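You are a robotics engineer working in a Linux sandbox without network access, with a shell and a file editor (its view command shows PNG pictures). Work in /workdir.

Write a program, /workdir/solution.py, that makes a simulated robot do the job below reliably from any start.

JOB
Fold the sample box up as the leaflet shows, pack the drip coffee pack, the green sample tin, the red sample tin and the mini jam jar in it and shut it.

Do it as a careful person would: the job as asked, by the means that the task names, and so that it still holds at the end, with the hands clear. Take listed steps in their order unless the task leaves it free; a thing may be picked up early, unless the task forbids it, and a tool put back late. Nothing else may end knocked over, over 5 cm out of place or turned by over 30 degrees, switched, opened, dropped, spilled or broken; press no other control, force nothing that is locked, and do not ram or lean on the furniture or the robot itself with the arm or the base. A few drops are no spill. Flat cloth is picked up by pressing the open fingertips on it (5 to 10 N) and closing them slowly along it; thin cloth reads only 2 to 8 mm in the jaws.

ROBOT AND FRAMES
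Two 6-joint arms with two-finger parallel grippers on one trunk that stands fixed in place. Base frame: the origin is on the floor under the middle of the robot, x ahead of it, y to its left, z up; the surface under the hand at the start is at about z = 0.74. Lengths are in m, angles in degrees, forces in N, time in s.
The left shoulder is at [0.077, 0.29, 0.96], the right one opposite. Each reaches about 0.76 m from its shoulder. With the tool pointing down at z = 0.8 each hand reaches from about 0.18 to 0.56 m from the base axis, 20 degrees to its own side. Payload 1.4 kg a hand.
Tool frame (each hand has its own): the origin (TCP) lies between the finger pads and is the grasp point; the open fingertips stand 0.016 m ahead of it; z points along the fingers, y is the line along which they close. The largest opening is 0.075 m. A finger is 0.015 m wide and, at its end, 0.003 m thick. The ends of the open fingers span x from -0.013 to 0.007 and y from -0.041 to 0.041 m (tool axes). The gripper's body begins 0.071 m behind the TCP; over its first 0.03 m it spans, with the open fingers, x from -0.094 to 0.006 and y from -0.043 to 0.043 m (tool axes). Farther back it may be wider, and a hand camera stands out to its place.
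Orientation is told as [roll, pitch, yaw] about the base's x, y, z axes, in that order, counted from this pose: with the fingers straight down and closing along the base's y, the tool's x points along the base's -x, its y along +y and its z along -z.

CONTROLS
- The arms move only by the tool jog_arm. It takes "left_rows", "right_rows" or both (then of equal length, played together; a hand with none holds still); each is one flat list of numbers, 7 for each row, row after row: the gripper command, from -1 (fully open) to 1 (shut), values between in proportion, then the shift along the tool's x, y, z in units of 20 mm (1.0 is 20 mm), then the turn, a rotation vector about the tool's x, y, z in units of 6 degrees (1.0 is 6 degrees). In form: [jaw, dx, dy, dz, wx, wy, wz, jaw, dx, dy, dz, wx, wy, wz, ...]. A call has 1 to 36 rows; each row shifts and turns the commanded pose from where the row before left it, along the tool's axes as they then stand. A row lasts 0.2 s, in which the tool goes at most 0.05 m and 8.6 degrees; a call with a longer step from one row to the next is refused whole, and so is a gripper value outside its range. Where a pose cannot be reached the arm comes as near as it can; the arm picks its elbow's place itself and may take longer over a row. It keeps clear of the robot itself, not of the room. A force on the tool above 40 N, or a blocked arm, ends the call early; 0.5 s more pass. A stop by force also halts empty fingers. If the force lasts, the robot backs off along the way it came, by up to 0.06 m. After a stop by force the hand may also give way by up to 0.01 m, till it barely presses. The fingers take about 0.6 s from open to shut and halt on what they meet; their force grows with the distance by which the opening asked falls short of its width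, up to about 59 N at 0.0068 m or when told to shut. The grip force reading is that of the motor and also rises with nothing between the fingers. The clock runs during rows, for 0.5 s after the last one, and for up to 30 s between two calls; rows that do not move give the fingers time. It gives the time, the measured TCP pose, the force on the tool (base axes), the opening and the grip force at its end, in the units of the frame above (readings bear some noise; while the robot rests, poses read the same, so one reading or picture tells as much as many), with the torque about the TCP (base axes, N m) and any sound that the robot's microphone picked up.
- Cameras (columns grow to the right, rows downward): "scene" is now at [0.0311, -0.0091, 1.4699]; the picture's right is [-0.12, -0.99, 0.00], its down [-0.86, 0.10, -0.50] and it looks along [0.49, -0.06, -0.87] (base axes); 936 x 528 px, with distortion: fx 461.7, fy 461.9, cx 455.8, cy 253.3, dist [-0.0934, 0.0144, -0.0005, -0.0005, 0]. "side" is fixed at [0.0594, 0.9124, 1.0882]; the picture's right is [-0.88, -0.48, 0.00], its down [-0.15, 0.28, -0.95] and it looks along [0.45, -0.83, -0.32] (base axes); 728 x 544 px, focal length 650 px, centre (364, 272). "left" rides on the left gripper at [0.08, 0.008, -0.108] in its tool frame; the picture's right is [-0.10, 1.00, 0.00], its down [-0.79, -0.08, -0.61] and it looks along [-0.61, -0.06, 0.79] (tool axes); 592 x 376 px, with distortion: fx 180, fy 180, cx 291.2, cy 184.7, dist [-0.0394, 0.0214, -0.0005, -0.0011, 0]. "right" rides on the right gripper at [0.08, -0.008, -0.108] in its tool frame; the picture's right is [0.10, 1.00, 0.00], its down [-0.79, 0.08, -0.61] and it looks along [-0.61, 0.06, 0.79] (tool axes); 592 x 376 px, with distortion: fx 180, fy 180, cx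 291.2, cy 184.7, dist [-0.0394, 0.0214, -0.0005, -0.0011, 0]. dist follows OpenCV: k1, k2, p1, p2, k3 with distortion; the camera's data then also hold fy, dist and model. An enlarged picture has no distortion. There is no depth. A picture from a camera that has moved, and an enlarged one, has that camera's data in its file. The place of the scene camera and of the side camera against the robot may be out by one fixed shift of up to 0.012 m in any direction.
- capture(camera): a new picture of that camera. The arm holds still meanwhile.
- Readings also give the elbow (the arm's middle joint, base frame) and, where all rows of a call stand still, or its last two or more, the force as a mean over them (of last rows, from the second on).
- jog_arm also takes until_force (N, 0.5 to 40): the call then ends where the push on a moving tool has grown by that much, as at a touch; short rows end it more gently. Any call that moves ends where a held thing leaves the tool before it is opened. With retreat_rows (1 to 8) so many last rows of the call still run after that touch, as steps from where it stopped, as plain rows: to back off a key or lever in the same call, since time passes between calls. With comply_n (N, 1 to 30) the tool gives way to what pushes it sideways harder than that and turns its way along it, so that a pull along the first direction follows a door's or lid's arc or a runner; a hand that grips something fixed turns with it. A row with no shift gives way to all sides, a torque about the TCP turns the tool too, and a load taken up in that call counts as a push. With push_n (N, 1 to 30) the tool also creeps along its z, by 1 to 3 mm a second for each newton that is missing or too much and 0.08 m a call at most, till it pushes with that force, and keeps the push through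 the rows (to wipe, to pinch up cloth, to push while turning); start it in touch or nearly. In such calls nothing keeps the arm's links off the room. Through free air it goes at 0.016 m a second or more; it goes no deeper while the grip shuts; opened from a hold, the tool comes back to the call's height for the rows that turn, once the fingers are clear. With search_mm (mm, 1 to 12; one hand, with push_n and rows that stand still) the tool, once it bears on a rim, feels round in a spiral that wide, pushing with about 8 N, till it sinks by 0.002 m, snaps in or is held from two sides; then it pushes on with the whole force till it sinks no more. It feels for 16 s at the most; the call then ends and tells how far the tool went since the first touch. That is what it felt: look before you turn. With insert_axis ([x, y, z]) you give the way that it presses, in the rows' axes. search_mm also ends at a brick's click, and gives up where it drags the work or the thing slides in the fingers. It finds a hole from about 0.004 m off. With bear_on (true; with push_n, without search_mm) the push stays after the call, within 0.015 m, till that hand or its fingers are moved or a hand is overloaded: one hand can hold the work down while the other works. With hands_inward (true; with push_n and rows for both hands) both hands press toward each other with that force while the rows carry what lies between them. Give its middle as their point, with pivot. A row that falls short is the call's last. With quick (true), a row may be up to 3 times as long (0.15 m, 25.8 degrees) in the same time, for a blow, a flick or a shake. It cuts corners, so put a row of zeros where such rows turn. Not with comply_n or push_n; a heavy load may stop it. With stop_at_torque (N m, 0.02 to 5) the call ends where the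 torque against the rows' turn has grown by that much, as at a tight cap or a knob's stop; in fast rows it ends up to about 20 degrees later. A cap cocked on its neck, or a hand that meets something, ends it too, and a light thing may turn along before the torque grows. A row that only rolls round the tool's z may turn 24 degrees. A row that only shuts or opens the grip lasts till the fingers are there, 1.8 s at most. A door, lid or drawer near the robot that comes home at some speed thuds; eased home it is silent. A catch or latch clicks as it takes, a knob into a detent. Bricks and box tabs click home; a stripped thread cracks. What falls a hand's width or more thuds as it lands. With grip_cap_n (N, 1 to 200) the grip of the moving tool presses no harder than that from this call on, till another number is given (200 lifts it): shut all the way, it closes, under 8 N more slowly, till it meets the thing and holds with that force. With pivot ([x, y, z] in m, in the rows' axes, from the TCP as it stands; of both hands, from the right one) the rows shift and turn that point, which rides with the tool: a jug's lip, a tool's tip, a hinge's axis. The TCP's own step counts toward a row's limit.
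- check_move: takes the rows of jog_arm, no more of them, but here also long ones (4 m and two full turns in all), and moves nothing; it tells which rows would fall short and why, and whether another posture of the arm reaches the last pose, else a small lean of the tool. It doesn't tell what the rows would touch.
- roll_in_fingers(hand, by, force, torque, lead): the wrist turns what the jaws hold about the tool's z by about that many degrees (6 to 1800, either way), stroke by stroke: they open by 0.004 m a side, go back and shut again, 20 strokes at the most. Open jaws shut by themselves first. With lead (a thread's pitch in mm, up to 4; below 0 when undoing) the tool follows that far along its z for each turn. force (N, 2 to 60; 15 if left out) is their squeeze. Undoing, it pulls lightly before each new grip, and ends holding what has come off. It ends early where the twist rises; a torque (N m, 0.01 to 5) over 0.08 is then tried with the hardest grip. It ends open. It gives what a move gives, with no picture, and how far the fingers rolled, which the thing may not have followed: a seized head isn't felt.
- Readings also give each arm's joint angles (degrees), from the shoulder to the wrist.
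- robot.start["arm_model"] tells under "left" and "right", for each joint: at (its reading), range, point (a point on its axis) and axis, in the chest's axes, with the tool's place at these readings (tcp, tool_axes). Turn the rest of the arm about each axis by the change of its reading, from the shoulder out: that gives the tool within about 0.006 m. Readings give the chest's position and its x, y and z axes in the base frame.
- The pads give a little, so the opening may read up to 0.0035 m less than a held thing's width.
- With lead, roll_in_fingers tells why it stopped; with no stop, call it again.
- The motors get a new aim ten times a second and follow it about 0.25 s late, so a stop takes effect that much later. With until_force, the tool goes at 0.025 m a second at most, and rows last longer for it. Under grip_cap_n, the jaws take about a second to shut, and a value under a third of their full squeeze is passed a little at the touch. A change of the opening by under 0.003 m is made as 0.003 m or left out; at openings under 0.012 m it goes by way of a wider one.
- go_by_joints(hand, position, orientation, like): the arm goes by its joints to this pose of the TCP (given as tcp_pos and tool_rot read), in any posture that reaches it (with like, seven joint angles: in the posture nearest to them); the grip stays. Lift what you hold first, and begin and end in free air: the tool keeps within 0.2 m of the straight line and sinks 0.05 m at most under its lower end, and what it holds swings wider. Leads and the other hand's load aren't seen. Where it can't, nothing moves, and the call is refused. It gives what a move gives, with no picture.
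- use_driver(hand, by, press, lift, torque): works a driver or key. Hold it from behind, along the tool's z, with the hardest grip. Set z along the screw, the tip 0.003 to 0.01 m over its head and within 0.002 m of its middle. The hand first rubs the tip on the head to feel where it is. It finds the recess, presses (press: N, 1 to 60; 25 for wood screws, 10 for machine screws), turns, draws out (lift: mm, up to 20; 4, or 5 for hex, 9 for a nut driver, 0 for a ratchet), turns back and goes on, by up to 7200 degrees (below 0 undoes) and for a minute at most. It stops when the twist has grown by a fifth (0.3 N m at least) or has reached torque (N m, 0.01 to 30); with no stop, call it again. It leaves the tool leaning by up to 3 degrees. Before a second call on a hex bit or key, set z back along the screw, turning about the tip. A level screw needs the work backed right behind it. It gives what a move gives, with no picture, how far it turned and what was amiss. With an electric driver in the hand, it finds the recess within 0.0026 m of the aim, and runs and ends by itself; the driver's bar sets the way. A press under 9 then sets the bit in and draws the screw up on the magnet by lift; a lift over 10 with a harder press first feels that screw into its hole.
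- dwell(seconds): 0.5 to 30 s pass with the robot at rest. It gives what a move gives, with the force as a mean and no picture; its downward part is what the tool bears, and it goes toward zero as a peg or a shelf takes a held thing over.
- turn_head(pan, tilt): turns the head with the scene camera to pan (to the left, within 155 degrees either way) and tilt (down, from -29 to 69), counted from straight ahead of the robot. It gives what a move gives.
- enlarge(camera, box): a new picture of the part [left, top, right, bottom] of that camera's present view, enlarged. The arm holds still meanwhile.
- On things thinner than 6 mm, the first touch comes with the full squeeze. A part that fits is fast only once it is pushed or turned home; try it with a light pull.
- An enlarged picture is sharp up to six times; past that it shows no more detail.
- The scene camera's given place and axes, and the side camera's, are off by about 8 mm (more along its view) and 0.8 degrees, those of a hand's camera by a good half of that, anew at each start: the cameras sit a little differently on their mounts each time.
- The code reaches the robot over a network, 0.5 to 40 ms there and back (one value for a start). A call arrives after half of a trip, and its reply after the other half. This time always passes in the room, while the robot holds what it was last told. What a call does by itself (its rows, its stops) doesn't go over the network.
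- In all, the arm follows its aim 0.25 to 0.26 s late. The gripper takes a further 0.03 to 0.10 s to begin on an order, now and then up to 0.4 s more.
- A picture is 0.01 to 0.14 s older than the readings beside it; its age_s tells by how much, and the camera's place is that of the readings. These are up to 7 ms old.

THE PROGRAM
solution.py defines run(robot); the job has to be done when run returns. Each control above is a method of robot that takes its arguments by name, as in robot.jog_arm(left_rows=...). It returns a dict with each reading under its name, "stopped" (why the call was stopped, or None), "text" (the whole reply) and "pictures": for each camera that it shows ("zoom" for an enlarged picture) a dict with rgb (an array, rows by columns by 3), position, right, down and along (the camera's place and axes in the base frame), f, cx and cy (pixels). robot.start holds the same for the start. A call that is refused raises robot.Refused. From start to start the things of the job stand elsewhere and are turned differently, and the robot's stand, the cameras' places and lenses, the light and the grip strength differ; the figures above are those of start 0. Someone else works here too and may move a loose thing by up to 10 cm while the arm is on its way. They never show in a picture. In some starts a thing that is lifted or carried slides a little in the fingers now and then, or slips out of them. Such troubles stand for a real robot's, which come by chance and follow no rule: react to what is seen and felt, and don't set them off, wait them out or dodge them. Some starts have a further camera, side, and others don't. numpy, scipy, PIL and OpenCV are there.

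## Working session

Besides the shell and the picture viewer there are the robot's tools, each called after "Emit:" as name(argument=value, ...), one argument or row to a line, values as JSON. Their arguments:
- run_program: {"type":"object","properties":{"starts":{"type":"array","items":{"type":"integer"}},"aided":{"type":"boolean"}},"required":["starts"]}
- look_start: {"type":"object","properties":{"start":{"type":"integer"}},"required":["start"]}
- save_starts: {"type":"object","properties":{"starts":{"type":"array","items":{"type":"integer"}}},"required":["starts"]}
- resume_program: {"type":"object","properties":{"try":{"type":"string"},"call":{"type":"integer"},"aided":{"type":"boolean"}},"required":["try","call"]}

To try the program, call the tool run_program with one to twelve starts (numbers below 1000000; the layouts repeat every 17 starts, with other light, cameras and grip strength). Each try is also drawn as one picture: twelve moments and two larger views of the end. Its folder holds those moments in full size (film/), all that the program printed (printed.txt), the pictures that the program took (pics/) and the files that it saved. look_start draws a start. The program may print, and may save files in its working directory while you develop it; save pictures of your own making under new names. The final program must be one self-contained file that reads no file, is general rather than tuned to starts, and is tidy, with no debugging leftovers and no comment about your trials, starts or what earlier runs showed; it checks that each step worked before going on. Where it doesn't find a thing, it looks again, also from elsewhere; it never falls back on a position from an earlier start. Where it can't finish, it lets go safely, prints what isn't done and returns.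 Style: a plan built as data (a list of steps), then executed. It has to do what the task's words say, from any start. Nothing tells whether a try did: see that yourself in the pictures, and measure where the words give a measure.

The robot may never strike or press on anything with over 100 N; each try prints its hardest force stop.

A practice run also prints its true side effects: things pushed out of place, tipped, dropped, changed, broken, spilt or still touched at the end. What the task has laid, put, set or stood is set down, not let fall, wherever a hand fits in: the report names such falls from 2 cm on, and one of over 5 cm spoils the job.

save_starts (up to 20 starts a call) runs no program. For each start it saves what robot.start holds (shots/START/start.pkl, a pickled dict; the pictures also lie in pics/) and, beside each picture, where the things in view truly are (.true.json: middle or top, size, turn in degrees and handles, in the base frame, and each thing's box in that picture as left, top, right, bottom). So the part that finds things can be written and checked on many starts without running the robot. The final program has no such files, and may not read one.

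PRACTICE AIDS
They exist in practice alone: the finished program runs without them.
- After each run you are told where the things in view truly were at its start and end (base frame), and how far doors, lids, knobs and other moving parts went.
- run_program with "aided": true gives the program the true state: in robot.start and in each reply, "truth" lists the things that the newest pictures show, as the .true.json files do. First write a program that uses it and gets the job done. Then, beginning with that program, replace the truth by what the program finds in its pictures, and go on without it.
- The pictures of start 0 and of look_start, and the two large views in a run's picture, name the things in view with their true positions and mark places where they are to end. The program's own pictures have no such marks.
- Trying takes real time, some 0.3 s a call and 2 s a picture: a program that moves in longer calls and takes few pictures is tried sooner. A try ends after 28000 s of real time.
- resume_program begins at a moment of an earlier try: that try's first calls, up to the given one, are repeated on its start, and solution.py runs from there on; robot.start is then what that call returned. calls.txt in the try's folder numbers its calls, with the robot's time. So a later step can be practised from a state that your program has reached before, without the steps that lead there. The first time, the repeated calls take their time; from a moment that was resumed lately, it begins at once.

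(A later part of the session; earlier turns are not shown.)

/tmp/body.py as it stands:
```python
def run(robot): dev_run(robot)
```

```bash
cd /workdir; cat dev/lib1.py
```

```text
import numpy as np, pickle, glob, builtins
from scipy.spatial.transform import Rotation as Rot
np.set_printoptions(precision=1,suppress=True,linewidth=200)
_log=open('log.txt','w')
def print(*a,**k): builtins.print(*a,**k,file=_log,flush=True)
X,Y,Z=np.eye(3); HANDS=('left','right'); TIP=0.016; OPEN=0.075
def rotm(ax,deg): return Rot.from_rotvec(np.radians(deg)*np.array(ax,float)/np.linalg.norm(ax)).as_matrix()
def rpy(r,p,y): return Rot.from_euler('xyz',[r,p,y],degrees=True).as_matrix()@np.diag([-1.,1,-1])
def torpy(R): return Rot.from_matrix(R@np.diag([-1.,1,-1])).as_euler('xyz',degrees=True)
def cs(d): return np.cos(np.radians(d)),np.sin(np.radians(d))
def tr(r): return {t['name'].replace('sample box ',''):t for t in r.get('truth',[])}
SH={'left side':'L','right side':'R','left front ear':'LFe','right front ear':'RFe','left back ear':'LBe','right back ear':'RBe','front wall':'F','wall top':'T','inner wall':'I','back wall':'B','lid':'Lid','lid flap':'Fl','left lid wing':'LW','right lid wing':'RW'}
KQ=np.array([80,80,80,10,10,10.]); FLEX=np.array([.03,.03,.03,.55,.55,.55])
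class Arm:
    def __init__(s,start,h):
        m=start['arm_model'][h]; k=[0,1,3,4,5,6]
        s.at=np.array(m['at'])[k]; s.lim=np.array(m['range'])[k]
        s.pt=np.array(m['point'])[k]+start['chest position']; s.ax=np.array(m['axis'])[k]; s.ax/=np.linalg.norm(s.ax,axis=1)[:,None]
        s.p0=np.array(m['tcp'])+start['chest position']; s.R0=Rot.from_matrix(np.array(m['tool_axes']).T).as_matrix()
        s.dq=np.zeros(6); s.shift=np.zeros(3)
    def fk(s,q):
        R=np.eye(3); t=np.zeros(3); P=[];A=[]
        Q=Rot.from_rotvec(np.radians(q-s.at)[:,None]*s.ax).as_matrix()
        for i in range(6):
            P.append(R@s.pt[i]+t); A.append(R@s.ax[i])
            t=t+R@(s.pt[i]-Q[i]@s.pt[i]); R=R@Q[i]
        return R@s.p0+t,R@s.R0,np.array(P),np.array(A)
    def ik(s,p,R,q=None,it=60):
        q=np.array(s.at if q is None else q,float)
        for _ in range(it):
            p1,R1,P,A=s.fk(q)
            e=np.r_[p-p1,0.2*Rot.from_matrix(R@R1.T).as_rotvec()]
            if np.linalg.norm(e)<5e-5: break
            J=np.r_[np.cross(A,p1-P).T,0.2*A.T]
            dq=np.degrees(np.linalg.solve(J.T@J+2e-5*np.eye(6),J.T@e))
            q=np.clip(q+dq*min(1,25/np.abs(dq).max()),s.lim[:,0],s.lim[:,1])
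        return q,np.linalg.norm(e)
    def weight(s,p,R,P,A):
        pts=np.array([(P[1]+P[2])/2,(P[2]+P[3])/2,P[4],P[5],p+R@[-0.03,0,-0.09]]); m=np.array([1.47,.98,.47,.4,.75])
        return np.array([-9.81*np.cross(A[j],pts[max(j-1,0):]-P[j])[:,2]@m[max(j-1,0):] for j in range(6)])
    def command(s,p,R,F,pt,q,T=np.zeros(3)):
        q,e=s.ik(p-s.shift,R,q); p1,R1,P,A=s.fk(q)
        tau=np.cross(A,pt-s.shift-P)@F+A@T; s.qm=q-s.dq-FLEX*(s.weight(p1,R1,P,A)-tau)
        return s.qm+np.degrees(tau/KQ),q,e
    def true(s,q,F):
        p,R,P,A=s.fk(q)
        p,R,_,_=s.fk(q+s.dq+FLEX*(s.weight(p,R,P,A)-np.cross(A,p+R@[0,0,TIP]-P)@F))
        return p+s.shift,R
class W:
    """waypoint: finger f (-1, 0, 1 along tool y) has its tip at pos and exerts F"""
    def __init__(s,pos,R,w=OPEN,f=0,F=(0,0,0),n=1,jaw=None,fp=None,T=(0,0,0)):
        s.T=np.array(T,float); s.f=f
        s.tip=np.array(pos,float); s.R=R; s.p=s.tip-R@[0,f*w/2,TIP]; s.F=np.array(F,float); s.n=n
        s.jaw=1-2*w/OPEN if jaw is None else jaw; s.fp=s.tip if fp is None else fp
class Rig:
    def __init__(s,robot,cal=None):
        s.r=robot; s.last=robot.start; s.rec=[]; s.truth={}
        s.cmd={h:s.read(h) for h in HANDS}; s.F={h:np.zeros(3) for h in HANDS}; s.trim={h:np.zeros(6) for h in HANDS}
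        s.jaw={h:1-2*min(s.last[h+'_opening'],OPEN)/OPEN for h in HANDS}; s.start=robot.start; s.way={}; s.lost={h:True for h in HANDS}
        if s.last['time_s']>0:
            for f in sorted(glob.glob('/workdir/runs/*/rec.pkl'))[::-1]:
                rec=pickle.load(open(f,'rb'))
                m=[(abs(r.get('time_s',-9)-s.last['time_s']),i) for i,(c,r) in enumerate(rec) if abs(r.get('time_s',-9)-s.last['time_s'])<1.0 and all(np.allclose(r[h+'_tcp_pos'],s.last[h+'_tcp_pos'],atol=5e-3) for h in HANDS)]
                if m: s.cmd,s.F,s.trim,s.jaw,s.truth,s.start=rec[min(m)[1]][0]; print('resumed',f,min(m)); break
            else: print('no record')
        s.start={k:s.start[k] for k in ('arm_model','chest position')}
        s.arm={h:Arm(s.start,h) for h in HANDS}; s.note(s.last)
        if cal:
            for h,x in pickle.load(open(cal,'rb')).items(): s.arm[h].dq=x[:6]; s.arm[h].shift=x[15:18]/1000
    def note(s,r):
        s.last={**s.last,**r}; s.truth={**s.truth,**tr(r)}
        s.rec.append(((dict(s.cmd),dict(s.F),dict(s.trim),dict(s.jaw),s.truth,s.start),{k:v for k,v in s.last.items() if k not in('pictures','truth','text','arm_model')})); pickle.dump(s.rec,open('rec.pkl','wb')); return r
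    def read(s,h): return np.array(s.last[h+'_tcp_pos']),rpy(*s.last[h+'_tool_rot'])
    def q(s,h): return np.array(s.last[h+'_joint angles'])[[0,1,3,4,5,6]]
    def w(s,h): return s.last[h+'_opening']
    def pose(s,h): return s.arm[h].true(s.q(h),s.F[h])
    def tip(s,h,f=0): p,R=s.pose(h); return p+R@[0,f*s.w(h)/2,TIP]
    def go(s,left=None,right=None,step=0.03,turn=7,rest=1,**kw):
        ways={h:w for h,w in (('left',left),('right',right)) if w}; rows={h:[] for h in ways}; q={h:s.q(h) for h in ways}
        for i in range(max(map(len,ways.values()))):
            seg={}
            for h,ws in ways.items():
                w=ws[min(i,len(ws)-1)]; qc,q[h],e=s.arm[h].command(w.p,w.R,w.F,w.fp,q[h],w.T)
                if e>0.003: raise RuntimeError(f'ik {h} {i} {e:.3f} {q[h]}')
                p1,R1=s.arm[h].fk(qc+s.trim[h])[:2]; p,R=s.cmd[h]; rv=Rot.from_matrix(R.T@R1).as_rotvec()
                seg[h]=(p1-p,rv,R,w.jaw,max(w.n,int(np.ceil(max(np.linalg.norm(p1-p)/step,np.degrees(np.linalg.norm(rv))/turn)))))
                s.cmd[h]=(p1,R1); s.F[h]=w.F; s.jaw[h]=w.jaw; s.way[h]=w
            n=max(v[4] for v in seg.values())
            for h,(d,rv,R,jaw,_) in seg.items():
                for k in range(n):
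                    rows[h].append([float(np.clip(jaw,-1,1)),*(R.T@d/n/0.02),*(np.degrees(rv/n)/6)]); R=R@Rot.from_rotvec(rv/n).as_matrix()
        for h in rows: rows[h]+=[[rows[h][-1][0],0,0,0,0,0,0]]*rest
        return s.play(rows,**kw)
    def play(s,rows,**kw):
        for i in range(0,max(map(len,rows.values())),36):
            r=s.last=s.r.jog_arm(**{h+'_rows':[float(x) for r in v[i:i+36] for x in r] for h,v in rows.items()},**kw)
            odd={k:v for k,v in r.items() if ('reach' in k or 'sound' in k or 'heard' in k or k=='stopped') and v}
            if odd: print('   !!',' '.join(map(str,odd.values()))[:100])
            if r['stopped'] or any('reach' in k for k in odd):
                for h in rows: s.cmd[h]=s.read(h); s.F[h]=np.zeros(3); s.lost[h]=True
                s.note(r); return False
        s.note(r); return True
    def jump(s,h,w):
        qc,q,e=s.arm[h].command(w.p,w.R,w.F,w.fp,s.q(h))
        if e>0.003: raise RuntimeError(f'ik {h} {e:.3f} {q}')
        p,R=s.arm[h].fk(qc)[:2]; r=s.r.go_by_joints(hand=h,position=p.tolist(),orientation=torpy(R).tolist(),like=np.insert(qc,2,0).tolist())
        s.cmd[h]=(p,R); s.F[h]=w.F; s.way[h]=w; s.lost[h]=False; s.trim[h]=np.zeros(6); s.note(r)
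        if r['stopped']: print('   !!',r['stopped'][:100])
        print('jump',h,(s.read(h)[0]-p)*1000,s.q(h)-qc)
    def grip(s,h,w,n=5,**kw):
        s.jaw[h]=1-2*w/OPEN; return s.play({h:[[s.jaw[h],0,0,0,0,0,0]]*n},**kw)
    def settle(s,h,tol=0.002):
        w=s.way[h]; A=s.arm[h]
        for _ in range(3):
            p,R=s.pose(h)
            if np.linalg.norm(p-w.p)<tol: break
            s.trim[h]=s.trim[h]+0.7*(A.command(w.p,w.R,w.F,w.fp,s.q(h))[0]-s.q(h)); w.n=1; s.go(**{h:[w]})
    def track(s,h,ws,gain=0.85,rep=None,off=np.zeros(3),tol=0.005,most=0.06,tries=3,**kw):
        for w in ws:
            n=getattr(w,'free',np.zeros(3))
            for k in range(tries):
                off=off-n*(n@off); p=w.p; w.p=p+off; w.off=off
                ok=s.go(**{h:[w]},rest=0,step=0.02,**kw); w.p=p
                if rep: rep(w)
                if not ok and 'held' not in str(s.last['stopped']): return off
                e=w.tip-s.tip(h,w.f); e-=n*(n@e); off=off+gain*e; off=off*min(1,most/np.linalg.norm(off))
                if np.linalg.norm(e)<tol: break
        return off
    def st(s,*names):
        t=s.truth; b=t['sample box']
        return f"box {b['centre'][0]:.3f} {b['centre'][1]:.3f} y{b['yaw']:.0f} t{b['tilt']} "+' '.join(f"{v}={t[k]['now']:.0f}" for k,v in SH.items() if k in t and (v in names or not names and abs(t[k]['now'])>1))
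    def box(s):
        t=s.truth['sample box']; return np.r_[t['centre'][:2],0.7415],rotm(Z,t['yaw'])
    def ang(s,k): return s.truth[{v:k for k,v in SH.items()}[k]]['now']
    def cap(s,cam): return s.note(s.r.capture(camera=cam))['pictures'][cam]
    def zoom(s,cam,pt,half):
        if not hasattr(s,'cams'): s.cams={}
        if cam not in s.cams: s.cams[cam]=s.cap(cam)
        c=s.cams[cam]; d=np.array(pt)-c['position']; z=d@c['along']
        u=c['cx']+c['f']*(d@c['right'])/z; v=c['cy']+c['f']*(d@c['down'])/z
        H,W_=c['rgb'].shape[:2]; hw=c['f']*half/z; hh=hw*H/W_
        u=np.clip(u,hw,W_-hw); v=np.clip(v,hh,H-hh)
        return s.note(s.r.enlarge(camera=cam,box=[int(u-hw),int(v-hh),int(u+hw),int(v+hh)]))
```

```bash
cd /workdir; cat dev/ops1.py
```

```text
PAN={'R':((0.0865,0),(1,0),0.0505,1),'L':((-0.0865,0),(-1,0),0.0505,-1),'RW':((0.0815,0.218),(1,0),0.0427,1),'LW':((-0.0815,0.218),(-1,0),0.0427,-1),'Fl':((0,0.2778),(0,1),0.0417,1),'I':((0,-0.1294),(0,-1),0.054,-1),'F':((0,-0.079),(0,-1),0.052,-1)}
class Hinge:
    def __init__(s,b,name,along=0.):
        c,Rb=b.box(); o,u,s.L,s.f=PAN[name]; s.u=Rb@np.r_[u,0]; s.v=np.cross(s.u,Z); s.o=c+Rb@(np.r_[o,0]+along*np.abs([u[1],u[0],0])); s.name=name; s.lean={'L':-15,'F':-15,'I':-11}.get(name,0)
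    def at(s,u,z): return s.o+u*s.u+z*Z
    def vec(s,u,z): return u*s.u+z*Z
    def rot(s,phi): return rotm(s.v,phi)@np.c_[np.cross(s.f*s.u,-Z),s.f*s.u,-Z]@rotm(Y,s.lean)
    def of(s,p): return 1000*np.array([s.u,Z])@(p-s.o)
def angle(b,name): return b.ang('T')+b.ang('I') if name=='I' else b.ang(name)
def span(L,d,t,phi):
    if t-phi<90: return L*cs(t-phi)[0]+d*cs(phi)[0]+0.0015
    return (d*cs(t)[1]+0.0015)/cs(t-phi)[1]
def stroke(b,name,along=0,h='left',N=22,phi1=40,hold=0,tmax=138):
    H=Hinge(b,name,along); f=H.f; L=H.L; top=0.0015; t=angle(b,name); c,s=cs(t); names=('T','I','F') if name=='I' else (name,)
    def rep(tag): print(f'{b.last["time_s"]:.0f}',tag,H.of(b.tip(h,-f)),H.of(b.tip(h,f)),round(b.last[h+'_wrist_force'][2]),round(b.w(h)*1000,1),b.last[h+'_grasp_force'],b.st(*names))
    phi0=np.interp(t,[7,8,35,70],[-2.3,-0.5,1,12]); d=min(0.045,(OPEN-0.0045-L*cs(t-phi0)[0])/cs(phi0)[0]); cap=12
    R=H.rot(phi0); mid=H.at(-d+(0.0375 if phi0<-2 else 0),0); b.trim[h]*=0
    if np.linalg.norm(b.tip(h,-f)-H.at(-d,0.012))>0.04: b.go(**{h:[W(b.tip(h,-f)*[1,1,0]+Z*0.82,b.pose(h)[1],OPEN,-f),W(H.at(-d,0.075),R,OPEN,-f)]})
    if b.lost[h]: b.jump(h,W(H.at(-d,0.02),R,OPEN,-f))
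    b.go(**{h:[W(H.at(-d,0.009),R,OPEN,-f)]}); b.settle(h)
    b.go(**{h:[W(H.at(-d,top),R,OPEN,-f,-7*Z,fp=H.at(0.0375-d,0),n=2),W(H.at(-d,top),R,OPEN,-f,-(N+2)*Z,fp=mid,n=3)]}); b.trim[h]*=0; rep(f'{name} press {d*1000:.0f}')
    P=b.tip(h,-f); d=min(d+0.002,-H.of(P)[0]/1000); w=span(L,d,t,phi0); hh=L*cs(t-phi0)[1]-d*cs(phi0)[1]
    b.go(**{h:[W(P,R,w,-f,-(N+2)*Z,fp=mid,jaw=1-2*(w-0.006)/OPEN,n=4)]},rest=3,grip_cap_n=cap); rep(f'shut {w*1000:.0f}'); ws=[]
    for phi in phi0+(phi1-phi0)*np.array([.06,.17,.3,.43,.56,.68,.79,.88,.95,.985,1]):
        t=max(t,min(135,phi+np.degrees(np.arcsin(min(1,(d*cs(phi)[1]+hh)/L))))); t=min(t,phi+75); w=span(L,d,t,phi)
        ws.append(W(P,H.rot(phi),w,-f,-N*Z,jaw=1-2*max(w-0.007,span(L,d,tmax,phi))/OPEN))
        if tmax<130 and t>tmax-8: break
    ok=b.go(**{h:ws},step=0.02,turn=8,grip_cap_n=cap); rep(f'roll {t:.0f} {w*1000:.0f}')
    if tmax<130:
        w=span(L,d,tmax,phi); ok=b.go(**{h:[W(P,H.rot(phi),w,-f,-N*Z,n=3)]},step=0.02,turn=8,grip_cap_n=18,rest=2); rep(f'set {w*1000:.0f} {phi:.0f}')
    elif ok and t-phi>42:
        ws=[]
        for t in np.linspace(t,138,6)[1:]:
            w=span(L,d,t,phi); ws.append(W(P,H.rot(phi),w,-f,-N*Z,jaw=1-2*max(0.013,w-0.007)/OPEN))
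        ok=b.go(**{h:ws},step=0.02,turn=8,grip_cap_n=18,rest=2); rep(f'close {w*1000:.0f}')
        if hold and angle(b,name)>122: b.note(b.r.dwell(seconds=hold)); rep('held')
    w=b.w(h); P=b.tip(h,-f); back=max(phi0,4)
    b.go(**{h:[W(P,H.rot(phi-(phi-back)*k/8),w+(OPEN-w)*k/4,-f,-N*Z*0.6) for k in range(1,5)]+[W(P,H.rot(back),OPEN,-f,-8*Z),W(P,H.rot(back),OPEN,-f),W(P+0.008*Z,H.rot(back),OPEN,-f)]},step=0.02); rep('off')
def fold(b,name,goal,along=0,**kw):
    for k in range(5):
        if angle(b,name)>=goal: break
        stroke(b,name,along,**kw)
def drag(b,h,pos,goal,yaw,N=8):
    c,Rb=b.box(); R=Rb@rpy(0,0,-90); P=c+Rb@np.r_[pos,0.0015]; b.trim[h]*=0
    b.go(**{h:[W(P+0.06*Z,R),W(P+0.008*Z,R),W(P,R,F=-N*Z,n=3)]}); b.cap(h)
    for k in range(3):
        c,Rb=b.box(); P=b.tip(h); R=b.pose(h)[1]; Q=rotm(Z,yaw)@Rb.T; P1=np.r_[goal,0.7415]+Q@(P-c); dv=P1-P; dist=np.linalg.norm(dv)
        print('drag',b.st('F'))
        if dist<0.006: break
        R=rpy(0,0,torpy(R)[2]); F=-N*Z+0.5*N*dv/dist
        b.go(**{h:[W(P,R,F=F),W(P1,Q@R,F=F,n=5),W(P1,Q@R,F=-N*Z)]},step=0.015)
    P=b.tip(h); b.go(**{h:[W(P,R),W(P+0.07*Z,R)]}); print('dragged',b.st('F'))
def hold(b,h,pos,R,N=18,w=0.05):
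    c,Rb=b.box(); P=c+Rb@np.r_[pos,0.0015]; R=Rb@R; b.trim[h]*=0
    if b.lost[h] or Rot.from_matrix(R.T@b.pose(h)[1]).magnitude()>1: b.jump(h,W(P+0.1*Z,R,w))
    b.go(**{h:[W(P+0.07*Z,R,w),W(P+0.01*Z,R,w),W(P,R,w,0,-4*Z,n=2)]}); P=b.tip(h)
    b.go(**{h:[W(P,R,w,0,-N*Z)]},step=0.015); print('hold',(P-c)*1000,b.last[h+'_wrist_force'])
    return lambda: b.go(**{h:[W(P,R,w),W(P+0.07*Z,R,w)]})
def ear(b,name,far=0.014,r=0.034,w=0.045):
    c,Rb=b.box(); s=1 if name[0]=='R' else -1; e=1 if name[1]=='B' else -1; h='left' if e>0 else 'right'
    o=c+Rb@[s*0.0865,e*0.076,0]; u=Rb@[0,e,0]; n=Rb@[-s,0,0]; R=Rb@rpy(0,-30*(e<0),90); f=-np.sign(R[:,1]@n); R=rotm(np.cross(n,Z),6)@R; lead=0.0065 if e>0 else 0.016
    def at(U,N,FU=0,FN=0,z=0.01): return W(o+(U+lead)*u+N*n+z*Z,R,w,f,FU*u+FN*n)
    def rep(tag): print(f'{b.last["time_s"]:.0f}',tag,1000*np.array([u,n,Z])@(b.tip(h,f)-o-lead*u),b.st(name,name[0]))
    b.trim[h]*=0
    if b.lost[h] or Rot.from_matrix(R.T@b.pose(h)[1]).magnitude()>1: b.jump(h,at(r,-0.022,z=0.09))
    b.go(**{h:[at(r,-0.022,z=0.07),at(r,-0.02,z=0.013)]}); b.settle(h,0.004); rep('near'); b.trim[h]*=0
    b.go(**{h:[at(r,-0.005)]+[at(r*cs(t)[0],r*cs(t)[1],-2.2*cs(t)[1],2.2*cs(t)[0]) for t in range(15,91,15)]},step=0.02); rep(90)
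    b.go(**{h:[at(-0.006,r,-2.2),at(-far,r-0.001,-2.4)]},step=0.02,rest=2); rep(120)
    b.go(**{h:[at(-0.002,r,-1.2),at(0.012,r,-0.5),at(0.026,r-0.004),at(0.028,r-0.004,z=0.07)]},step=0.025); rep('off')
def park(b,h):
    rise(b,h,0.87); b.jump(h,W((0.27,0.44 if h=='left' else -0.2,0.92),rpy(0,0,0)))
def rise(b,h,z=0.83,w=None): b.go(**{h:[W(b.tip(h)*[1,1,0]+Z*z,b.pose(h)[1],b.w(h) if w is None else w)]})
def clamp(b,h='left',y=0.03,N=17):
    c,Rb=b.box(); R=Rb@rotm(Y,2)@rpy(0,-15,-90); b.trim[h]*=0; at=lambda x,z:c+Rb@[x,y,z]
    b.jump(h,W(at(-0.095,0.09),R,0.05)); b.go(**{h:[W(at(-0.093,0.012),R,0.05)]}); b.settle(h,0.003); b.trim[h]*=0
    b.go(**{h:[W(at(-0.09,0.009),R,0.03),W(at(-0.087,0.008),R,0.012),W(at(-0.0865,0.007),R,0.,n=5)]},grip_cap_n=20); print('clamp',Rb.T@(b.tip(h)-c)*1000,b.w(h),b.st('L','LFe'))
    P=b.tip(h); P[2]=0.743; b.go(**{h:[W(P,R,0,0,-N*Z)]},step=0.015); print('clamp',Rb.T@(b.tip(h)-c)*1000,torpy(Rb.T@b.pose(h)[1]),b.last[h+'_wrist_force'],b.st('L','LFe'))
def heard(b): return [l for l in b.last['text'].split('\n') if 'heard' in l]
class Front:
    def __init__(s,b,h='right'):
        s.b=b; s.h=h; s.H=Hinge(b,'F',-0.04); s.H.lean=-28
    def rep(s,w=None):
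        b,h,H,f=s.b,s.h,s.H,s.H.f
        print(f'{b.last["time_s"]:.0f}',getattr(w,'tag',w),H.of(b.tip(h,-f)).round(),H.of(b.tip(h,f)).round(),(H.of(b.tip(h,b.way[h].f))-H.of(b.way[h].tip)).round(),round(b.w(h)*1000),round(b.last[h+'_grasp_force']),b.st('F','T','I','L','R','LFe','RFe')[18:],H.of(H.o+getattr(w,'off',0)).round(),*heard(b))
    def one(s,t,a,r,psi,Fn,w=0,Ft=0):
        V=lambda d:np.array(cs(d)); H=s.H
        p=0.0504*V(t)+0.0066*V(t+min(90,max(a/2,a-18)))+r*V(t+a)-0.003*V(t+a+90)
        x=W(H.at(*p),H.rot(-psi),w,-H.f,H.vec(*(Fn*V(t+a+90)+Ft*V(t+a)))); x.tag=f'{t},{a:.0f}'; return x
    def under(s):
        b,h,H=s.b,s.h,s.H; a0=angle(b,'I'); e=0.057+0.0505*cs(a0)[0]; R=H.rot(-48); z=max(0.003,0.0505*cs(a0)[1]-0.012)
        b.jump(h,W(H.at(e+0.025,0.06),R,0.004))
        b.go(**{h:[W(H.at(e+0.02,0.03),R,0),W(H.at(e+0.005,z),R,0)]}); b.settle(h,0.003); s.rep('near'); b.trim[h]*=0
        b.go(**{h:[W(H.at(e-0.008,z),R,0)]},step=0.01); s.rep('touch')
    def crease(s):
        H=s.H; R=H.rot(-48)
        s.b.go(**{s.h:[W(H.at(0.088,0.016),R,0,0,H.vec(-2,3)),W(H.at(0.076,0.028),R,0,0,H.vec(-4,4)),W(H.at(0.066,0.034),R,0,0,H.vec(-5,3))]},step=0.01); s.rep('creased')
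    def leave(s):
        H=s.H; R=H.rot(-48); s.b.go(**{s.h:[W(H.at(0.1,0.02),R,0),W(H.at(0.135,0.02),R,0),W(H.at(0.135,0.09),R,0)]}); s.rep('left')
    def sweep(s):
        b,h=s.b,s.h
        s.off=b.track(h,[s.one(*v) for v in [(10,52,.038,48,3),(22,56,.039,48,3.8,0.015),(35,65,.04,48,4,0.04),(46,72,.041,54,4,0.045)]],rep=s.rep,most=0.03)
    def two(s,t,a,r,Fz,gap=0):
        V=lambda d:np.array(cs(d)); H=s.H; psi=90-t
        p=0.0504*V(t)+0.0066*V(t+min(90,a-18))+r*V(t+a)-0.003*V(t+a+90); w=(V(t-90)@-p)+0.0015+gap
        x=W(H.at(*p),H.rot(-psi),w,-H.f,H.vec(0,-Fz)); x.tag=f'{t},{a} w{w*1000:.0f}'; return x
    def pair(s,t,a,r,sF,Fn,M=0.28,lean=-28):
        V=lambda d:np.array(cs(d)); cr=lambda a,b:a[0]*b[1]-a[1]*b[0]; H=s.H; H.lean=lean
        p=0.0504*V(t)+0.0066*V(t+min(90,a-max(a/6,a/4-6)))+r*V(t+a)-0.002*V(t+a+90); q=sF*V(t)-0.004*V(t+90); d=q-p; psi=-np.degrees(np.arctan2(d[1],d[0]))
        F1=Fn*V(t+a+90); F2=max(0,M-cr(p,F1))/sF*V(t+90)
        x=W(H.at(*q),H.rot(-psi),np.hypot(*d),H.f,H.vec(*(F1+F2)),T=np.cross(H.vec(*-d),H.vec(*F1))); x.tag=f'{t},{a} psi{psi:.0f} w{np.hypot(*d)*1000:.0f}'; return x
    def capture(s):
        b,h=s.b,s.h
        off=b.track(h,[s.pair(*v) for v in [(55,72,.041,.043,3.5,.24),(65,62,.041,.043,2.5,.24),(74,56,.042,.042,2,.24),(80,58,.042,.041,2.3,.24)]],rep=s.rep,off=s.off,tol=0.003,most=0.02,tries=2,grip_cap_n=200)
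        off=b.track(h,[s.pair(*v) for v in [(80,74,.042,.04,4.5,.2,-25),(80,88,.037,.04,7,.17,-20),(81,97,.028,.043,10,.17,-15)]],rep=s.rep,off=off,tol=0.004,most=0.012,tries=1)
        b.track(h,[s.two(*v) for v in [(83,106,.02,14),(85,118,.016,17),(86,132,.015,17),(88,146,.017,14),(89,160,.021,10),(90,174,.03,6)]],rep=s.rep,off=off*0.5,tol=0.004,most=0.008,tries=1,grip_cap_n=200)
        b.zoom('side',b.box()[0]-0.05*Y,0.12)
    def latch(s):
        b,h,H=s.b,s.h,s.H; H.lean=-15; f=H.f
        def at(z,psi,w,n=1,Fz=0): return W(H.at(0.003,z),H.rot(-psi),w,f,H.vec(0,-Fz),n=n)
        b.go(**{h:[at(0.022,0,0.032,3)]}); s.rep('open')
        b.go(**{h:[at(0.006,0,0.032,3)]}); s.rep('down')
        b.go(**{h:[at(0.006,0,0.02,3),at(0.006,0,0.014,2),at(0.006,0,0.006,3)]},grip_cap_n=20,rest=3); s.rep('shut')
        for psi in (6,12,0,-8):
            if heard(b): break
            b.go(**{h:[at(0.006,psi,0.006,3)]},grip_cap_n=20,rest=3); s.rep(f'roll {psi}')
        b.go(**{h:[at(0.006,0,0.03,3)]}); s.rep('open')
class Lid:
    def __init__(s,b):
        s.b=b; c,Rb=b.box(); s.o=c+Rb@[0,0.079,0]; s.u=Rb@Y; s.v=np.cross(s.u,Z); s.Rb=Rb; s.c=c
    def at(s,u,z,x=0): return s.o+u*s.u+z*Z+x*s.v
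    def vec(s,u,z): return u*s.u+z*Z
    def of(s,p): return (1000*np.array([s.u,Z])@(p-s.o)).round()
    def rot(s,phi,lean=0): return rotm(s.v,phi)@s.Rb@rpy(0,lean,0)
    def rep(s,w=None):
        b=s.b; h='left'
        print(f'{b.last["time_s"]:.0f}',getattr(w,'tag',w),s.of(b.tip(h,1)),s.of(b.tip(h,-1)),s.of(b.tip(h,b.way[h].f))-s.of(b.way[h].tip),round(b.w(h)*1000),b.st('B','Lid','Fl','LW','RW','LBe','RBe','L','R')[4:],*heard(b))
    def hold(s):
        b=s.b; H=Hinge(b,'F',-0.0); H.lean=-12; at=lambda z,w,n=1,Fz=0:W(H.at(-0.003,z),H.rot(0),w,0,-Fz*Z,n=n)
        b.jump('right',at(0.1,0.04)); b.go(right=[at(0.07,0.04),at(0.012,0.04)]); b.settle('right',0.004)
        b.go(right=[at(0.012,0.014,2),at(0.012,0,3)],grip_cap_n=20,rest=5); b.go(right=[at(0.012,0,2,4)]); print('held',b.w('right'),b.st('F'))
        return lambda:b.go(right=[at(0.012,0.03,3),at(0.09,0.03)])
    def lift(s,t0=0,top=62):
        b=s.b; h='left'; V=lambda d:np.array(cs(d)); ph=b.ang('Fl')
        def w(t,z,o,n=1,F=0):
            x=W(s.at(*(np.interp(t,[0,30,80],[0.199,0.197,0.19])*V(t)+z*V(t+ph))),s.rot(max(-25,t+ph-90),-min(28,12+t*0.3)),o,0,s.vec(*(F*V(t+90))),n=n); x.tag=t; return x
        b.jump(h,w(t0,0.09,0.04)); b.go(left=[w(t0,0.06,0.04),w(t0,0.026,0.03)]); b.settle(h,0.004)
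        b.go(left=[w(t0,0.026,0.012,2),w(t0,0.026,0,3)],grip_cap_n=12,rest=5); s.rep('pinched')
        for t in np.linspace(t0,top,6)[1:].round(): b.go(left=[w(t,0.026,0,F=1.2)],rest=0); s.rep(t)
        b.note(b.r.dwell(seconds=3)); b.cap('scene'); s.rep('held')
        b.go(left=[w(t-12,0.026,0),w(t-24,0.026,0),w(t-32,0.026,0),w(t-32,0.026,0.06,3),w(t-36,0.06,0.06),w(t-36,0.09,0.06)]); s.rep('off')
    def push(s,way):
        b=s.b; h='left'; V=lambda d:np.array(cs(d))
        def w(B,L,r,psi,F=1.5,gap=0,lean=-28):
            x=W(s.at(*(0.0505*V(B)+r*V(B+L)-(0.003+gap)*V(B+L+90))),s.rot(psi,lean),0,0,s.vec(*(F*V(B+L+90)))); x.tag=f'{B},{L}'; return x
        return w
def set_ear(b,name,hold=5):
    c,Rb=b.box(); s=1 if name[0]=='R' else -1; h='left'
    o=c+Rb@[s*0.0865,0.076,0]; u=Rb@Y; n=Rb@[-s,0,0]; R=Rb@rotm(X,-16)@rpy(0,0,90); f=np.sign(R[:,1]@n)
    def at(U,N,w,FU=0,z=0.014,n_=1,jaw=None): return W(o+U*u+N*n+z*Z,R,w,f,FU*u,n=n_,jaw=jaw)
    def rep(tag): print(f'{b.last["time_s"]:.0f}',tag,1000*np.array([u,n,Z])@(b.tip(h,f)-o),round(b.w(h)*1000),b.last[h+'_grasp_force'],b.st(name,name[0]))
    b.trim[h]*=0
    if b.lost[h] or Rot.from_matrix(R.T@b.pose(h)[1]).magnitude()>1: b.jump(h,at(0.036,0.03,0.05,z=0.11))
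    b.go(**{h:[at(0.036,0.03,0.05,z=0.09),at(0.036,0.03,0.05)]}); b.settle(h,0.004); rep('near'); b.trim[h]*=0
    b.go(**{h:[at(0.01,0.03,0.05,-2),at(-0.02,0.03,0.05,-2.5)]},step=0.02); rep('swept')
    b.go(**{h:[at(-0.02,0.028,0.034,-2,n_=2),at(-0.02,0.012,0.014,-1,n_=3)]},grip_cap_n=10,rest=4); rep('pinched')
    b.note(b.r.dwell(seconds=hold)); rep('held')
    b.go(**{h:[at(-0.02,0.03,0.05,n_=3),at(0.02,0.03,0.05),at(0.022,0.03,0.05,z=0.09)]}); rep('off'); b.cap(h); rep('off')

def pack(b,p,yaw,width,goal,gyaw,cap,h='right',lean=-20):
    c,Rb=b.box(); R=rpy(0,lean,yaw); R1=Rb@rpy(0,lean,gyaw); z=0.751; back=lambda R:(R[:,2]*[1,1,0])*0.008
    P=np.r_[p[:2],z]+back(R); G=c+Rb@np.r_[goal,0]; G=np.r_[G[:2],z+0.003]+back(R1); o=min(OPEN,width+0.025)
    b.jump(h,W(P+0.08*Z,R,o)); b.go(**{h:[W(P+0.05*Z,R,o)]}); b.settle(h,0.003); b.go(**{h:[W(P,R,o)]}); b.settle(h,0.003)
    b.go(**{h:[W(P,R,width,n=3,jaw=1)]},grip_cap_n=cap,rest=6); print('grip',b.w(h),b.last[h+'_grasp_force'],(b.tip(h)-P)*1000); b.trim[h]*=0
    b.go(**{h:[W(P+0.085*Z,R,width,jaw=1),W(G+0.08*Z,R1,width,jaw=1),W(G+0.06*Z,R1,width,jaw=1)]}); b.settle(h,0.002)
    b.go(**{h:[W(G+0.01*Z,R1,width,jaw=1)]},step=0.015); b.settle(h,0.002)
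    b.go(**{h:[W(G,R1,width,0,-4*Z,jaw=1,n=3)]}); print('down',(b.tip(h)-G)*1000,b.w(h))
    b.go(**{h:[W(G,R1,width+0.007,n=4),W(G+0.02*Z,R1,width+0.007,n=3),W(G+0.07*Z,R1,width+0.007)]},step=0.02); b.cap(h)
def carry(b,goal,yaw,h='right'):
    for k in range(2):
        c,Rb=b.box(); P=b.tip(h); R=b.pose(h)[1]; Q=rotm(Z,yaw)@Rb.T
        b.go(**{h:[W(np.r_[goal,0.7415]+Q@(P-c),Q@R,0,0,-2*Z,n=6)]},step=0.015,turn=3); print('carry',b.st('F'))
```

```bash
cd /workdir; cat dev/tail.py dev/vt.py dev/build.sh dev/last.sh dev/mont.py; ls runs | tail -30
```

```text
# ============ dev harness ============
import pickle, glob, time, traceback, os, copy
np.set_printoptions(precision=1, suppress=True, linewidth=220)
_log = open('log.txt', 'w'); _views = []; _truth = {}; _J = [None]; _t0 = time.time()
SH = {'left side': 'left wall', 'right side': 'right wall', 'lid flap': 'flap', 'left lid wing': 'left wing', 'right lid wing': 'right wing'}
AB = {'left wall': 'L', 'right wall': 'R', 'left front ear': 'LFe', 'right front ear': 'RFe', 'left back ear': 'LBe', 'right back ear': 'RBe', 'front wall': 'F', 'wall top': 'T', 'inner wall': 'I', 'back wall': 'B', 'lid': 'Lid', 'flap': 'Fl', 'left wing': 'LW', 'right wing': 'RW'}
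def log(*a): print(f"{_J[0].link.state['time_s']:.0f}" if _J[0] else '', *a, file=_log, flush=True)
def _note(r):
    for t in r.get('truth', []):
        n = t['name'].replace('sample box ', ''); n = SH.get(n, n)
        if n == 'sample tin':
            old = [k for k in _truth if k.startswith('tin')]
            n = min(old, key=lambda k: np.linalg.norm(np.subtract(_truth[k]['centre'], t['centre']))) if old else 'tin0'
            if old and len(old) < 2 and np.linalg.norm(np.subtract(_truth[n]['centre'], t['centre'])) > 0.04: n = 'tin1'
        _truth[n] = t
def true_box():
    if 'sample box' not in _truth: return None
    t = _truth['sample box']; b = Box(t['centre'], t['yaw'])
    for k in NAMES[1:]: b.angle[k] = _truth.get(k, {}).get('now', 0.)
    return b
def st(*names):
    b = true_box()
    if b is None: return ''
    return f"[{b.centre[0]:.3f} {b.centre[1]:.3f} y{b.yaw:.0f} t{_truth['sample box']['tilt']} " + ' '.join(f'{v}={b.angle[k]:.0f}' for k, v in AB.items() if v in names or k in names or (not names and abs(b.angle[k]) > 1.5)) + ']'
_calls = [0]
def _call(self, control, _f=Link.call, **kw):
    try: r = _f(self, control, **kw)
    except self.robot.Refused as e: log('   !! refused', control, str(e)[:140]); raise
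    _note(r); _calls[0] += 1
    odd = [str(v) for k, v in r.items() if ('reach' in k or k == 'stopped') and v] + [l for l in r['text'].split('\n') if l.startswith('heard')]
    if odd: log('   !!', ' '.join(odd).replace('; the commanded pose is now the measured one', '')[:110])
    return r
Link.call = _call
def _picture(self, camera):
    r = self.robot.capture(camera=camera); _note(r); p = r['pictures'][camera]; _calls[0] += 1; J = _J[0]
    rec = dict(camera=camera, pic={**p, 'rgb': cv2.imencode('.jpg', np.asarray(p['rgb'], np.uint8), [1, 97, cv2.IMWRITE_JPEG_SAMPLING_FACTOR, cv2.IMWRITE_JPEG_SAMPLING_FACTOR_444])[1]}, truth=dict(_truth), fresh=[t['name'] for t in r.get('truth', [])], job=_snap(J), step=_step[0])
    with open('views.pkl', 'ab') as f: pickle.dump(rec, f)
    return p
Link.picture = _picture
def _plain(o):
    if isinstance(o, (list, tuple)): return type(o)(_plain(v) for v in o)
    if isinstance(o, dict): return {k: _plain(v) for k, v in o.items()}
    if type(o).__name__ in ('Hand', 'Arm', 'Box', 'Aim'): return {'__class__': type(o).__name__, **{k: _plain(v) for k, v in vars(o).items() if k != 'link'}}
    return copy.deepcopy(o)
def _live(o, link):
    if isinstance(o, (list, tuple)): return type(o)(_live(v, link) for v in o)
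    if isinstance(o, dict) and '__class__' in o:
        x = object.__new__(globals()[o['__class__']]); vars(x).update({k: _live(v, link) for k, v in o.items() if k != '__class__'})
        if o['__class__'] == 'Hand': x.link = link
        return x
    if isinstance(o, dict): return {k: _live(v, link) for k, v in o.items()}
    return o
def _snap(J):
    d = _plain({k: v for k, v in vars(J).items() if k not in ('link', 'hands')})
    return d, {k: v for k, v in J.link.state.items() if k not in ('pictures', 'truth')}
def _restore(snap, robot):
    J = object.__new__(Job); J.link = Link(robot); J.link.state = {**snap[1], **robot.start}
    vars(J).update(_live(snap[0], J.link)); J.hands = [J.left, J.right]; return J
_step = [0]
def dev_run(robot, stop=99, extra=None):
    first = 0
    if robot.start['time_s'] > 0:
        best = None
        for f in sorted(glob.glob('/workdir/runs/*/steps.pkl'))[::-1][:40]:
            for s in pickle.load(open(f, 'rb')):
                d = abs(s['job'][1]['time_s'] - robot.start['time_s'])
                if d < 2.5 and all(np.allclose(s['job'][1][h + '_tcp_pos'], robot.start[h + '_tcp_pos'], atol=4e-3) for h in HANDS) and (best is None or d < best[0] - 1e-6): best = d, f, s
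        s = best[2]; J = _J[0] = _restore(s['job'], robot); _truth.update(s['truth']); _calls[0] = s['call']
        first = [p[0] for p in PLAN].index(s['name']) if s['name'] in [p[0] for p in PLAN] else s['step']; log('resumed', best[1], s['name'], round(best[0], 2))
    else: J = _J[0] = Job(robot)
    _note(robot.start); steps = []
    for i in range(first, len(PLAN) + 1):
        name = PLAN[i][0] if i < len(PLAN) else 'end'; _step[0] = name
        steps.append(dict(step=i, name=name, job=_snap(J), truth=dict(_truth), call=_calls[0])); pickle.dump(steps, open('steps.pkl', 'wb'))
        log(f'== {i} {name} (call {_calls[0]}, real {time.time() - _t0:.0f})', st())
        if i == len(PLAN) or i >= stop: break
        try: PLAN[i][1](J)
        except Exception as e:
            log('FAILED', repr(e), [(f.name, f.lineno) for f in traceback.extract_tb(e.__traceback__)][1:]); return
    if extra: extra(J)
def _cal(self, views, _f=Hand.calibrate):
    e = _f(self, views)
    if len(views) > 4: log('cal', self.name, len(views), self.arm.offsets, self.arm.shift * 1000, self.mount[:3] * 1000, np.degrees(self.mount[3:]), e * 1000)
    return e
Hand.calibrate = _cal
import pickle,json,glob,sys,time
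for f in ('a_model','b_sight'): exec(open(f'/workdir/src/{f}.py').read())
np.set_printoptions(precision=1,suppress=True,linewidth=200)
def draw(view,box,k=1):
    im=view.rgb.astype(np.uint8).copy(); im[view.free==0]//=2
    im=cv2.resize(im,None,fx=k,fy=k); e=Edges(view,box)
    if len(e.index):
        off,found,known=e.match(2)
        for p,f,o in zip(e.pixel,found,e.outer): cv2.circle(im,tuple(((p+.5)*k*4-2).round().astype(int).tolist()),4,((0,255,0) if o else (0,255,255)) if f else (255,0,0),-1,shift=2)
    return im
def classes(view): return (np.stack([view.card*255,view.card*140+view.bare*90,view.bare*200],-1)).astype(np.uint8)
def sheet(ims,cols,path='/workdir/m.png',w=None):
    w=w or ims[0].shape[1]; h=int(ims[0].shape[0]*w/ims[0].shape[1]); ims=[cv2.resize(i,(w,h),interpolation=cv2.INTER_AREA) for i in ims]; ims+=[0*ims[0]]*(-len(ims)%cols)
    cv2.imwrite(path,np.vstack([np.hstack(ims[i:i+cols]) for i in range(0,len(ims),cols)])[...,::-1])
def things(i):
    T={}
    for f in glob.glob(f'/workdir/shots/{i}/pics/*.true.json'):
        for t in json.load(open(f))['things']: T[t['name'],tuple(t.get('centre',()))]=t
    return list(T.values())
exec(open('/workdir/src/c_hand.py').read())
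SH={'left side':'left wall','right side':'right wall','lid flap':'flap','left lid wing':'left wing','right lid wing':'right wing'}
def truth_box(truth):
    t=truth['sample box']; b=Box(t['centre'],t['yaw'])
    for k,v in truth.items():
        if 'now' in v: b.angle[SH.get(k,k)]=v['now']
    return b
def load(path):
    c=json.load(open(path[:-4]+'.json')); c['rgb']=cv2.imread(path)[...,::-1].copy(); return c
cd /workdir; cat src/*.py dev/tail.py /tmp/body.py > solution.py; python3 -m py_compile solution.py
d=$(ls -d /workdir/runs/* | tail -1); echo $d; cat $d/log.txt | cut -c1-${1:-200}
import sys
from PIL import Image, ImageDraw
# usage: mont.py out cols width files...
out,cols,w=sys.argv[1],int(sys.argv[2]),int(sys.argv[3]); fs=sys.argv[4:]
ims=[Image.open(f).convert('RGB') for f in fs]
ims=[im.resize((w,int(im.height*w/im.width)),Image.LANCZOS) for im in ims]
h=max(im.height for im in ims)
W=Image.new('RGB',(w*cols,h*((len(ims)+cols-1)//cols)))
for j,(im,f) in enumerate(zip(ims,fs)):
    ImageDraw.Draw(im).text((3,3),f.split('/')[-1][:-4],fill=(255,255,0))
    W.paste(im,((j%cols)*w,(j//cols)*h))
W.save(out)
062_start12
063_start12
064_start12
065_start12
066_start12
067_start12
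068_start12
069_start12
070_start12
071_start12
072_start12
073_start12
074_start12
075_start12
076_start12
077_start12
078_start12
079_start12
080_start12
081_start12
082_start12
083_start12
084_start12
085_start12
086_start12
087_start12
088_start1
088_start14
088_start2
088_start9
```

```bash
cd /workdir; for r in 067 068 069 070 071 072 073 087; do echo "#### $r"; awk '/^def run/{p=1} p' runs/${r}_start12/solution.py; done
```

```text
#### 067
def run(robot):
    b=Rig(robot,'/workdir/runs/021_start12/cal.pkl')
    s=Front(b); h,H=s.h,s.H; H.lean=-15; f=H.f
    def at(z,psi,w,n=1,Fz=0): return W(H.at(0.003,z),H.rot(-psi),w,f,H.vec(0,-Fz),n=n)
    b.go(**{h:[at(0.008,-4,0.03,3)]}); s.rep('open')
    for cap in (20,30,45):
        b.go(**{h:[at(0.008,-4,0.014,2),at(0.008,-4,0.0,3)]},grip_cap_n=cap,rest=4); s.rep(f'shut {cap}')
        if heard(b): break
    b.go(**{h:[at(0.008,-4,0.03,3)]}); s.rep('open')
    b.cap('right')
#### 068
def run(robot):
    b=Rig(robot,'/workdir/runs/021_start12/cal.pkl')
    s=Front(b); h,H=s.h,s.H; H.lean=-15; f=H.f
    def at(z,psi,w,n=1,Fz=0): return W(H.at(0.003,z),H.rot(-psi),w,f,H.vec(0,-Fz),n=n)
    def rep(t): s.rep(t); print('     ',[round(b.ang(k),1) for k in ('F','T','I')],b.last[h+'_wrist_force'])
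    b.go(**{h:[at(0.014,-4,0.03,3)]}); rep('open')
    for cap in (5,):
        b.go(**{h:[at(0.014,-4,0.014,2),at(0.014,-4,0.0,3)]},grip_cap_n=cap,rest=8); rep(f'shut {cap}')
    b.note(b.r.dwell(seconds=3)); rep('dwell')
    for cap in (9,14):
        if heard(b): break
        b.go(**{h:[at(0.014,-4,0.0,3)]},grip_cap_n=cap,rest=4); rep(f'shut {cap}')
    for Fz in (5,10,15):
        if heard(b): break
        b.go(**{h:[at(0.012,-4,0.0,3,Fz)]},grip_cap_n=cap,rest=4); rep(f'down {Fz}')
    b.go(**{h:[at(0.012,-4,0.0,3,0)]},grip_cap_n=5,rest=8); rep(f'light')
    b.note(b.r.dwell(seconds=3)); rep('dwell')
    b.go(**{h:[at(0.008,-4,0.013,3)]}); rep('open')
    b.go(**{h:[at(0.008,-4,0.03,3)]}); rep('open')
#### 069
def run(robot):
    b=Rig(robot,'/workdir/runs/021_start12/cal.pkl')
    s=Front(b); h,H=s.h,s.H; H.lean=-15; f=H.f
    def at(z,psi,w,n=1,Fz=0): return W(H.at(0.003,z),H.rot(-psi),w,f,H.vec(0,-Fz),n=n)
    def rep(t): s.rep(t); print('     ',[round(b.ang(k),1) for k in ('F','T','I')],b.last[h+'_wrist_force'])
    for cap in (5,12,20):
        b.go(**{h:[at(0.026,-2,0.025,3)]}); rep('open')
        b.go(**{h:[at(0.026,-2,0.014,2),at(0.026,-2,0.0,3)]},grip_cap_n=cap,rest=8); rep(f'shut {cap}')
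        for z in (0.02,0.012,0.004):
            b.go(**{h:[at(z,-2,0.0,4,min(30,1.8*b.last[h+'_grasp_force']))]},grip_cap_n=cap,rest=2); rep(f'down {z}')
            if heard(b): break
        if heard(b): break
        b.go(**{h:[at(0.006,-2,0.0,3)]},grip_cap_n=cap); rep('relax')
    b.go(**{h:[at(0.008,-4,0.03,3)]}); rep('open')
#### 070
def run(robot):
    b=Rig(robot,'/workdir/runs/021_start12/cal.pkl')
    b.play({'right':[[0.2,0,0,0,0,0,0]]},grip_cap_n=200)
    rise(b,'right',0.83); park(b,'right')
    b.go(left=[W(b.tip('left'),b.pose('left')[1],b.w('left'))]); rise(b,'left',0.84)
    b.jump('left',W((0.4,0.39,0.85),rpy(0,0,0))); b.cap('left'); b.cap('scene'); print(b.st())
    for n in ('RW','LW','Fl'):
        b.lost['left']=True
        fold(b,n,72,hold=5); rise(b,'left',0.84)
    park(b,'left'); b.cap('scene'); print(b.st())
#### 071
def run(robot):
    b=Rig(robot,'/workdir/runs/021_start12/cal.pkl')
    b.jump('left',W((0.39,0.2,0.87),rpy(0,0,-79))); b.cap('left')
    drag(b,'left',(0,0.0),(0.43,0.11),0,N=10)
    b.lost['left']=True; b.cap('scene')
    fold(b,'LW',72,hold=5); rise(b,'left',0.84); b.cap('scene'); print(b.st())
    s=Lid(b); s.hold(); s.lift(); b.cap('side')
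#### 072
def run(robot):
    b=Rig(robot,'/workdir/runs/021_start12/cal.pkl')
    rise(b,'left',0.93)
    set_ear(b,'RBe'); set_ear(b,'LBe',12); rise(b,'left',0.9)
    park(b,'left'); b.cap('scene'); b.cap('side'); print(b.st())
#### 073
def run(robot):
    b=Rig(robot,'/workdir/runs/021_start12/cal.pkl')
    b.lost['left']=True
    set_ear(b,'RBe'); rise(b,'left',0.9)
    s=Lid(b); h='left'; V=lambda d:np.array(cs(d))
    def w(t,z,o,n=1,F=0):
        x=W(s.at(*(0.199*V(t)+z*V(t+90))),s.rot(t),o,0,s.vec(*(F*V(t+90))),n=n); x.tag=t; return x
    b.jump(h,w(10,0.09,0.05)); b.go(left=[w(10,0.06,0.05),w(10,0.018,0.05)]); b.settle(h,0.004)
    b.go(left=[w(10,0.018,0.012,2),w(10,0.018,0,3)],grip_cap_n=12,rest=5); s.rep('pinched')
    for t in np.arange(18,67,8): b.go(left=[w(t,0.018,0,F=1.2)],rest=0); b.cap('side'); s.rep(t)
    b.go(left=[w(t,0.018,0.05,3),w(t-8,0.03,0.05),w(t-18,0.06,0.05),w(t-20,0.09,0.05)]); s.rep('off')
    park(b,'left'); b.cap('scene'); b.cap('side'); print(b.st())
#### 087
def run(robot):
    b=Rig(robot,'/workdir/runs/021_start12/cal.pkl'); s=Lid(b); h='left'; w=s.push(None); V=lambda d:np.array(cs(d))
    def f(y,z,F=0,n=1,t=50): return W(s.at(y-0.079,z),s.rot(t,-10),0,0,F*s.u,n=n)
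    def rep(t): print(t,s.of(b.tip('left')),'right',s.of(b.tip('right'))+[79,0],[round(b.ang(k),1) for k in ('B','Lid','Fl','LW','RW')],b.st('F')[4:],*heard(b))
    b.go(right=[f(-0.125,0.08,t=65),f(-0.1,0.068,t=70),f(-0.068,0.072,t=70)]); b.settle('right',0.003); rep('under')
    for y,z in ((-0.075,0.085),(-0.083,0.1),(-0.087,0.115),(-0.087,0.125)):
        b.go(right=[f(y,z,t=70)]); rep('up')
        if b.ang('Fl')<32: break
    b.go(right=[f(-0.09,0.09,t=70),f(-0.13,0.085,t=60),f(-0.12,0.095)]); rep('unbent')
    b.go(left=[w(90,68,.09,-30,1.7)]); rep('ready')
    for y,z in ((-0.095,0.085),(-0.085,0.079),(-0.078,0.075),(-0.073,0.075),(-0.069,0.075),(-0.066,0.075)):
        b.go(right=[f(y,z,2)],step=0.012); rep('pushed')
        if b.ang('Fl')>99: break
    for L,z in ((73,0.066),(79,0.06)):
        b.go(left=[w(90,L,.09,-30,2.5)],right=[f(y-0.003,z,2)]); rep(L)
    b.go(right=[f(-0.085,0.06),f(-0.12,0.08),f(-0.16,0.1)]); rep('out'); b.cap('side')
    for L,F in ((85,3.5),(90,6),(90,12)):
        b.go(left=[w(90,L,.1,-15,F,lean=-15)]); rep((L,F))
    b.note(robot.dwell(seconds=8)); rep('held')
    b.go(left=[w(90,90,.1,-15,0,lean=-15),w(90,90,.1,-15,0,0.12,lean=-15)]); rep('off')
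    b.cap('side'); b.note(robot.dwell(seconds=8)); b.cap('scene'); rep('later'); b.cap('right')
```

```bash
cd /workdir; python3 dev/mont.py m.png 5 380 $(for i in 0 1 2 3 4 5 6 7 8 9 10 11 12 13 14 15 16; do ls shots/$i/pics/*scene.png; done); ls shots; ls runs/088_start1 runs/088_start1/pics
```

```text
0
1
10
11
12
13
14
15
16
2
3
4
5
6
7
8
9
runs/088_start1:
calls.txt
film
film.png
log.txt
pics
printed.txt
solution.py
steps.pkl
views.pkl

runs/088_start1/pics:
000_left.json
000_left.png
000_right.json
000_right.png
000_scene.json
000_scene.png
000_side.json
000_side.png
004_scene.json
004_scene.png
007_left.json
007_left.png
011_left.json
011_left.png
014_left.json
014_left.png
018_left.json
018_left.png
021_left.json
021_left.png
025_left.json
025_left.png
028_left.json
028_left.png
033_right.json
033_right.png
037_right.json
037_right.png
040_right.json
040_right.png
044_right.json
044_right.png
047_right.json
047_right.png
051_right.json
051_right.png
054_right.json
054_right.png
```

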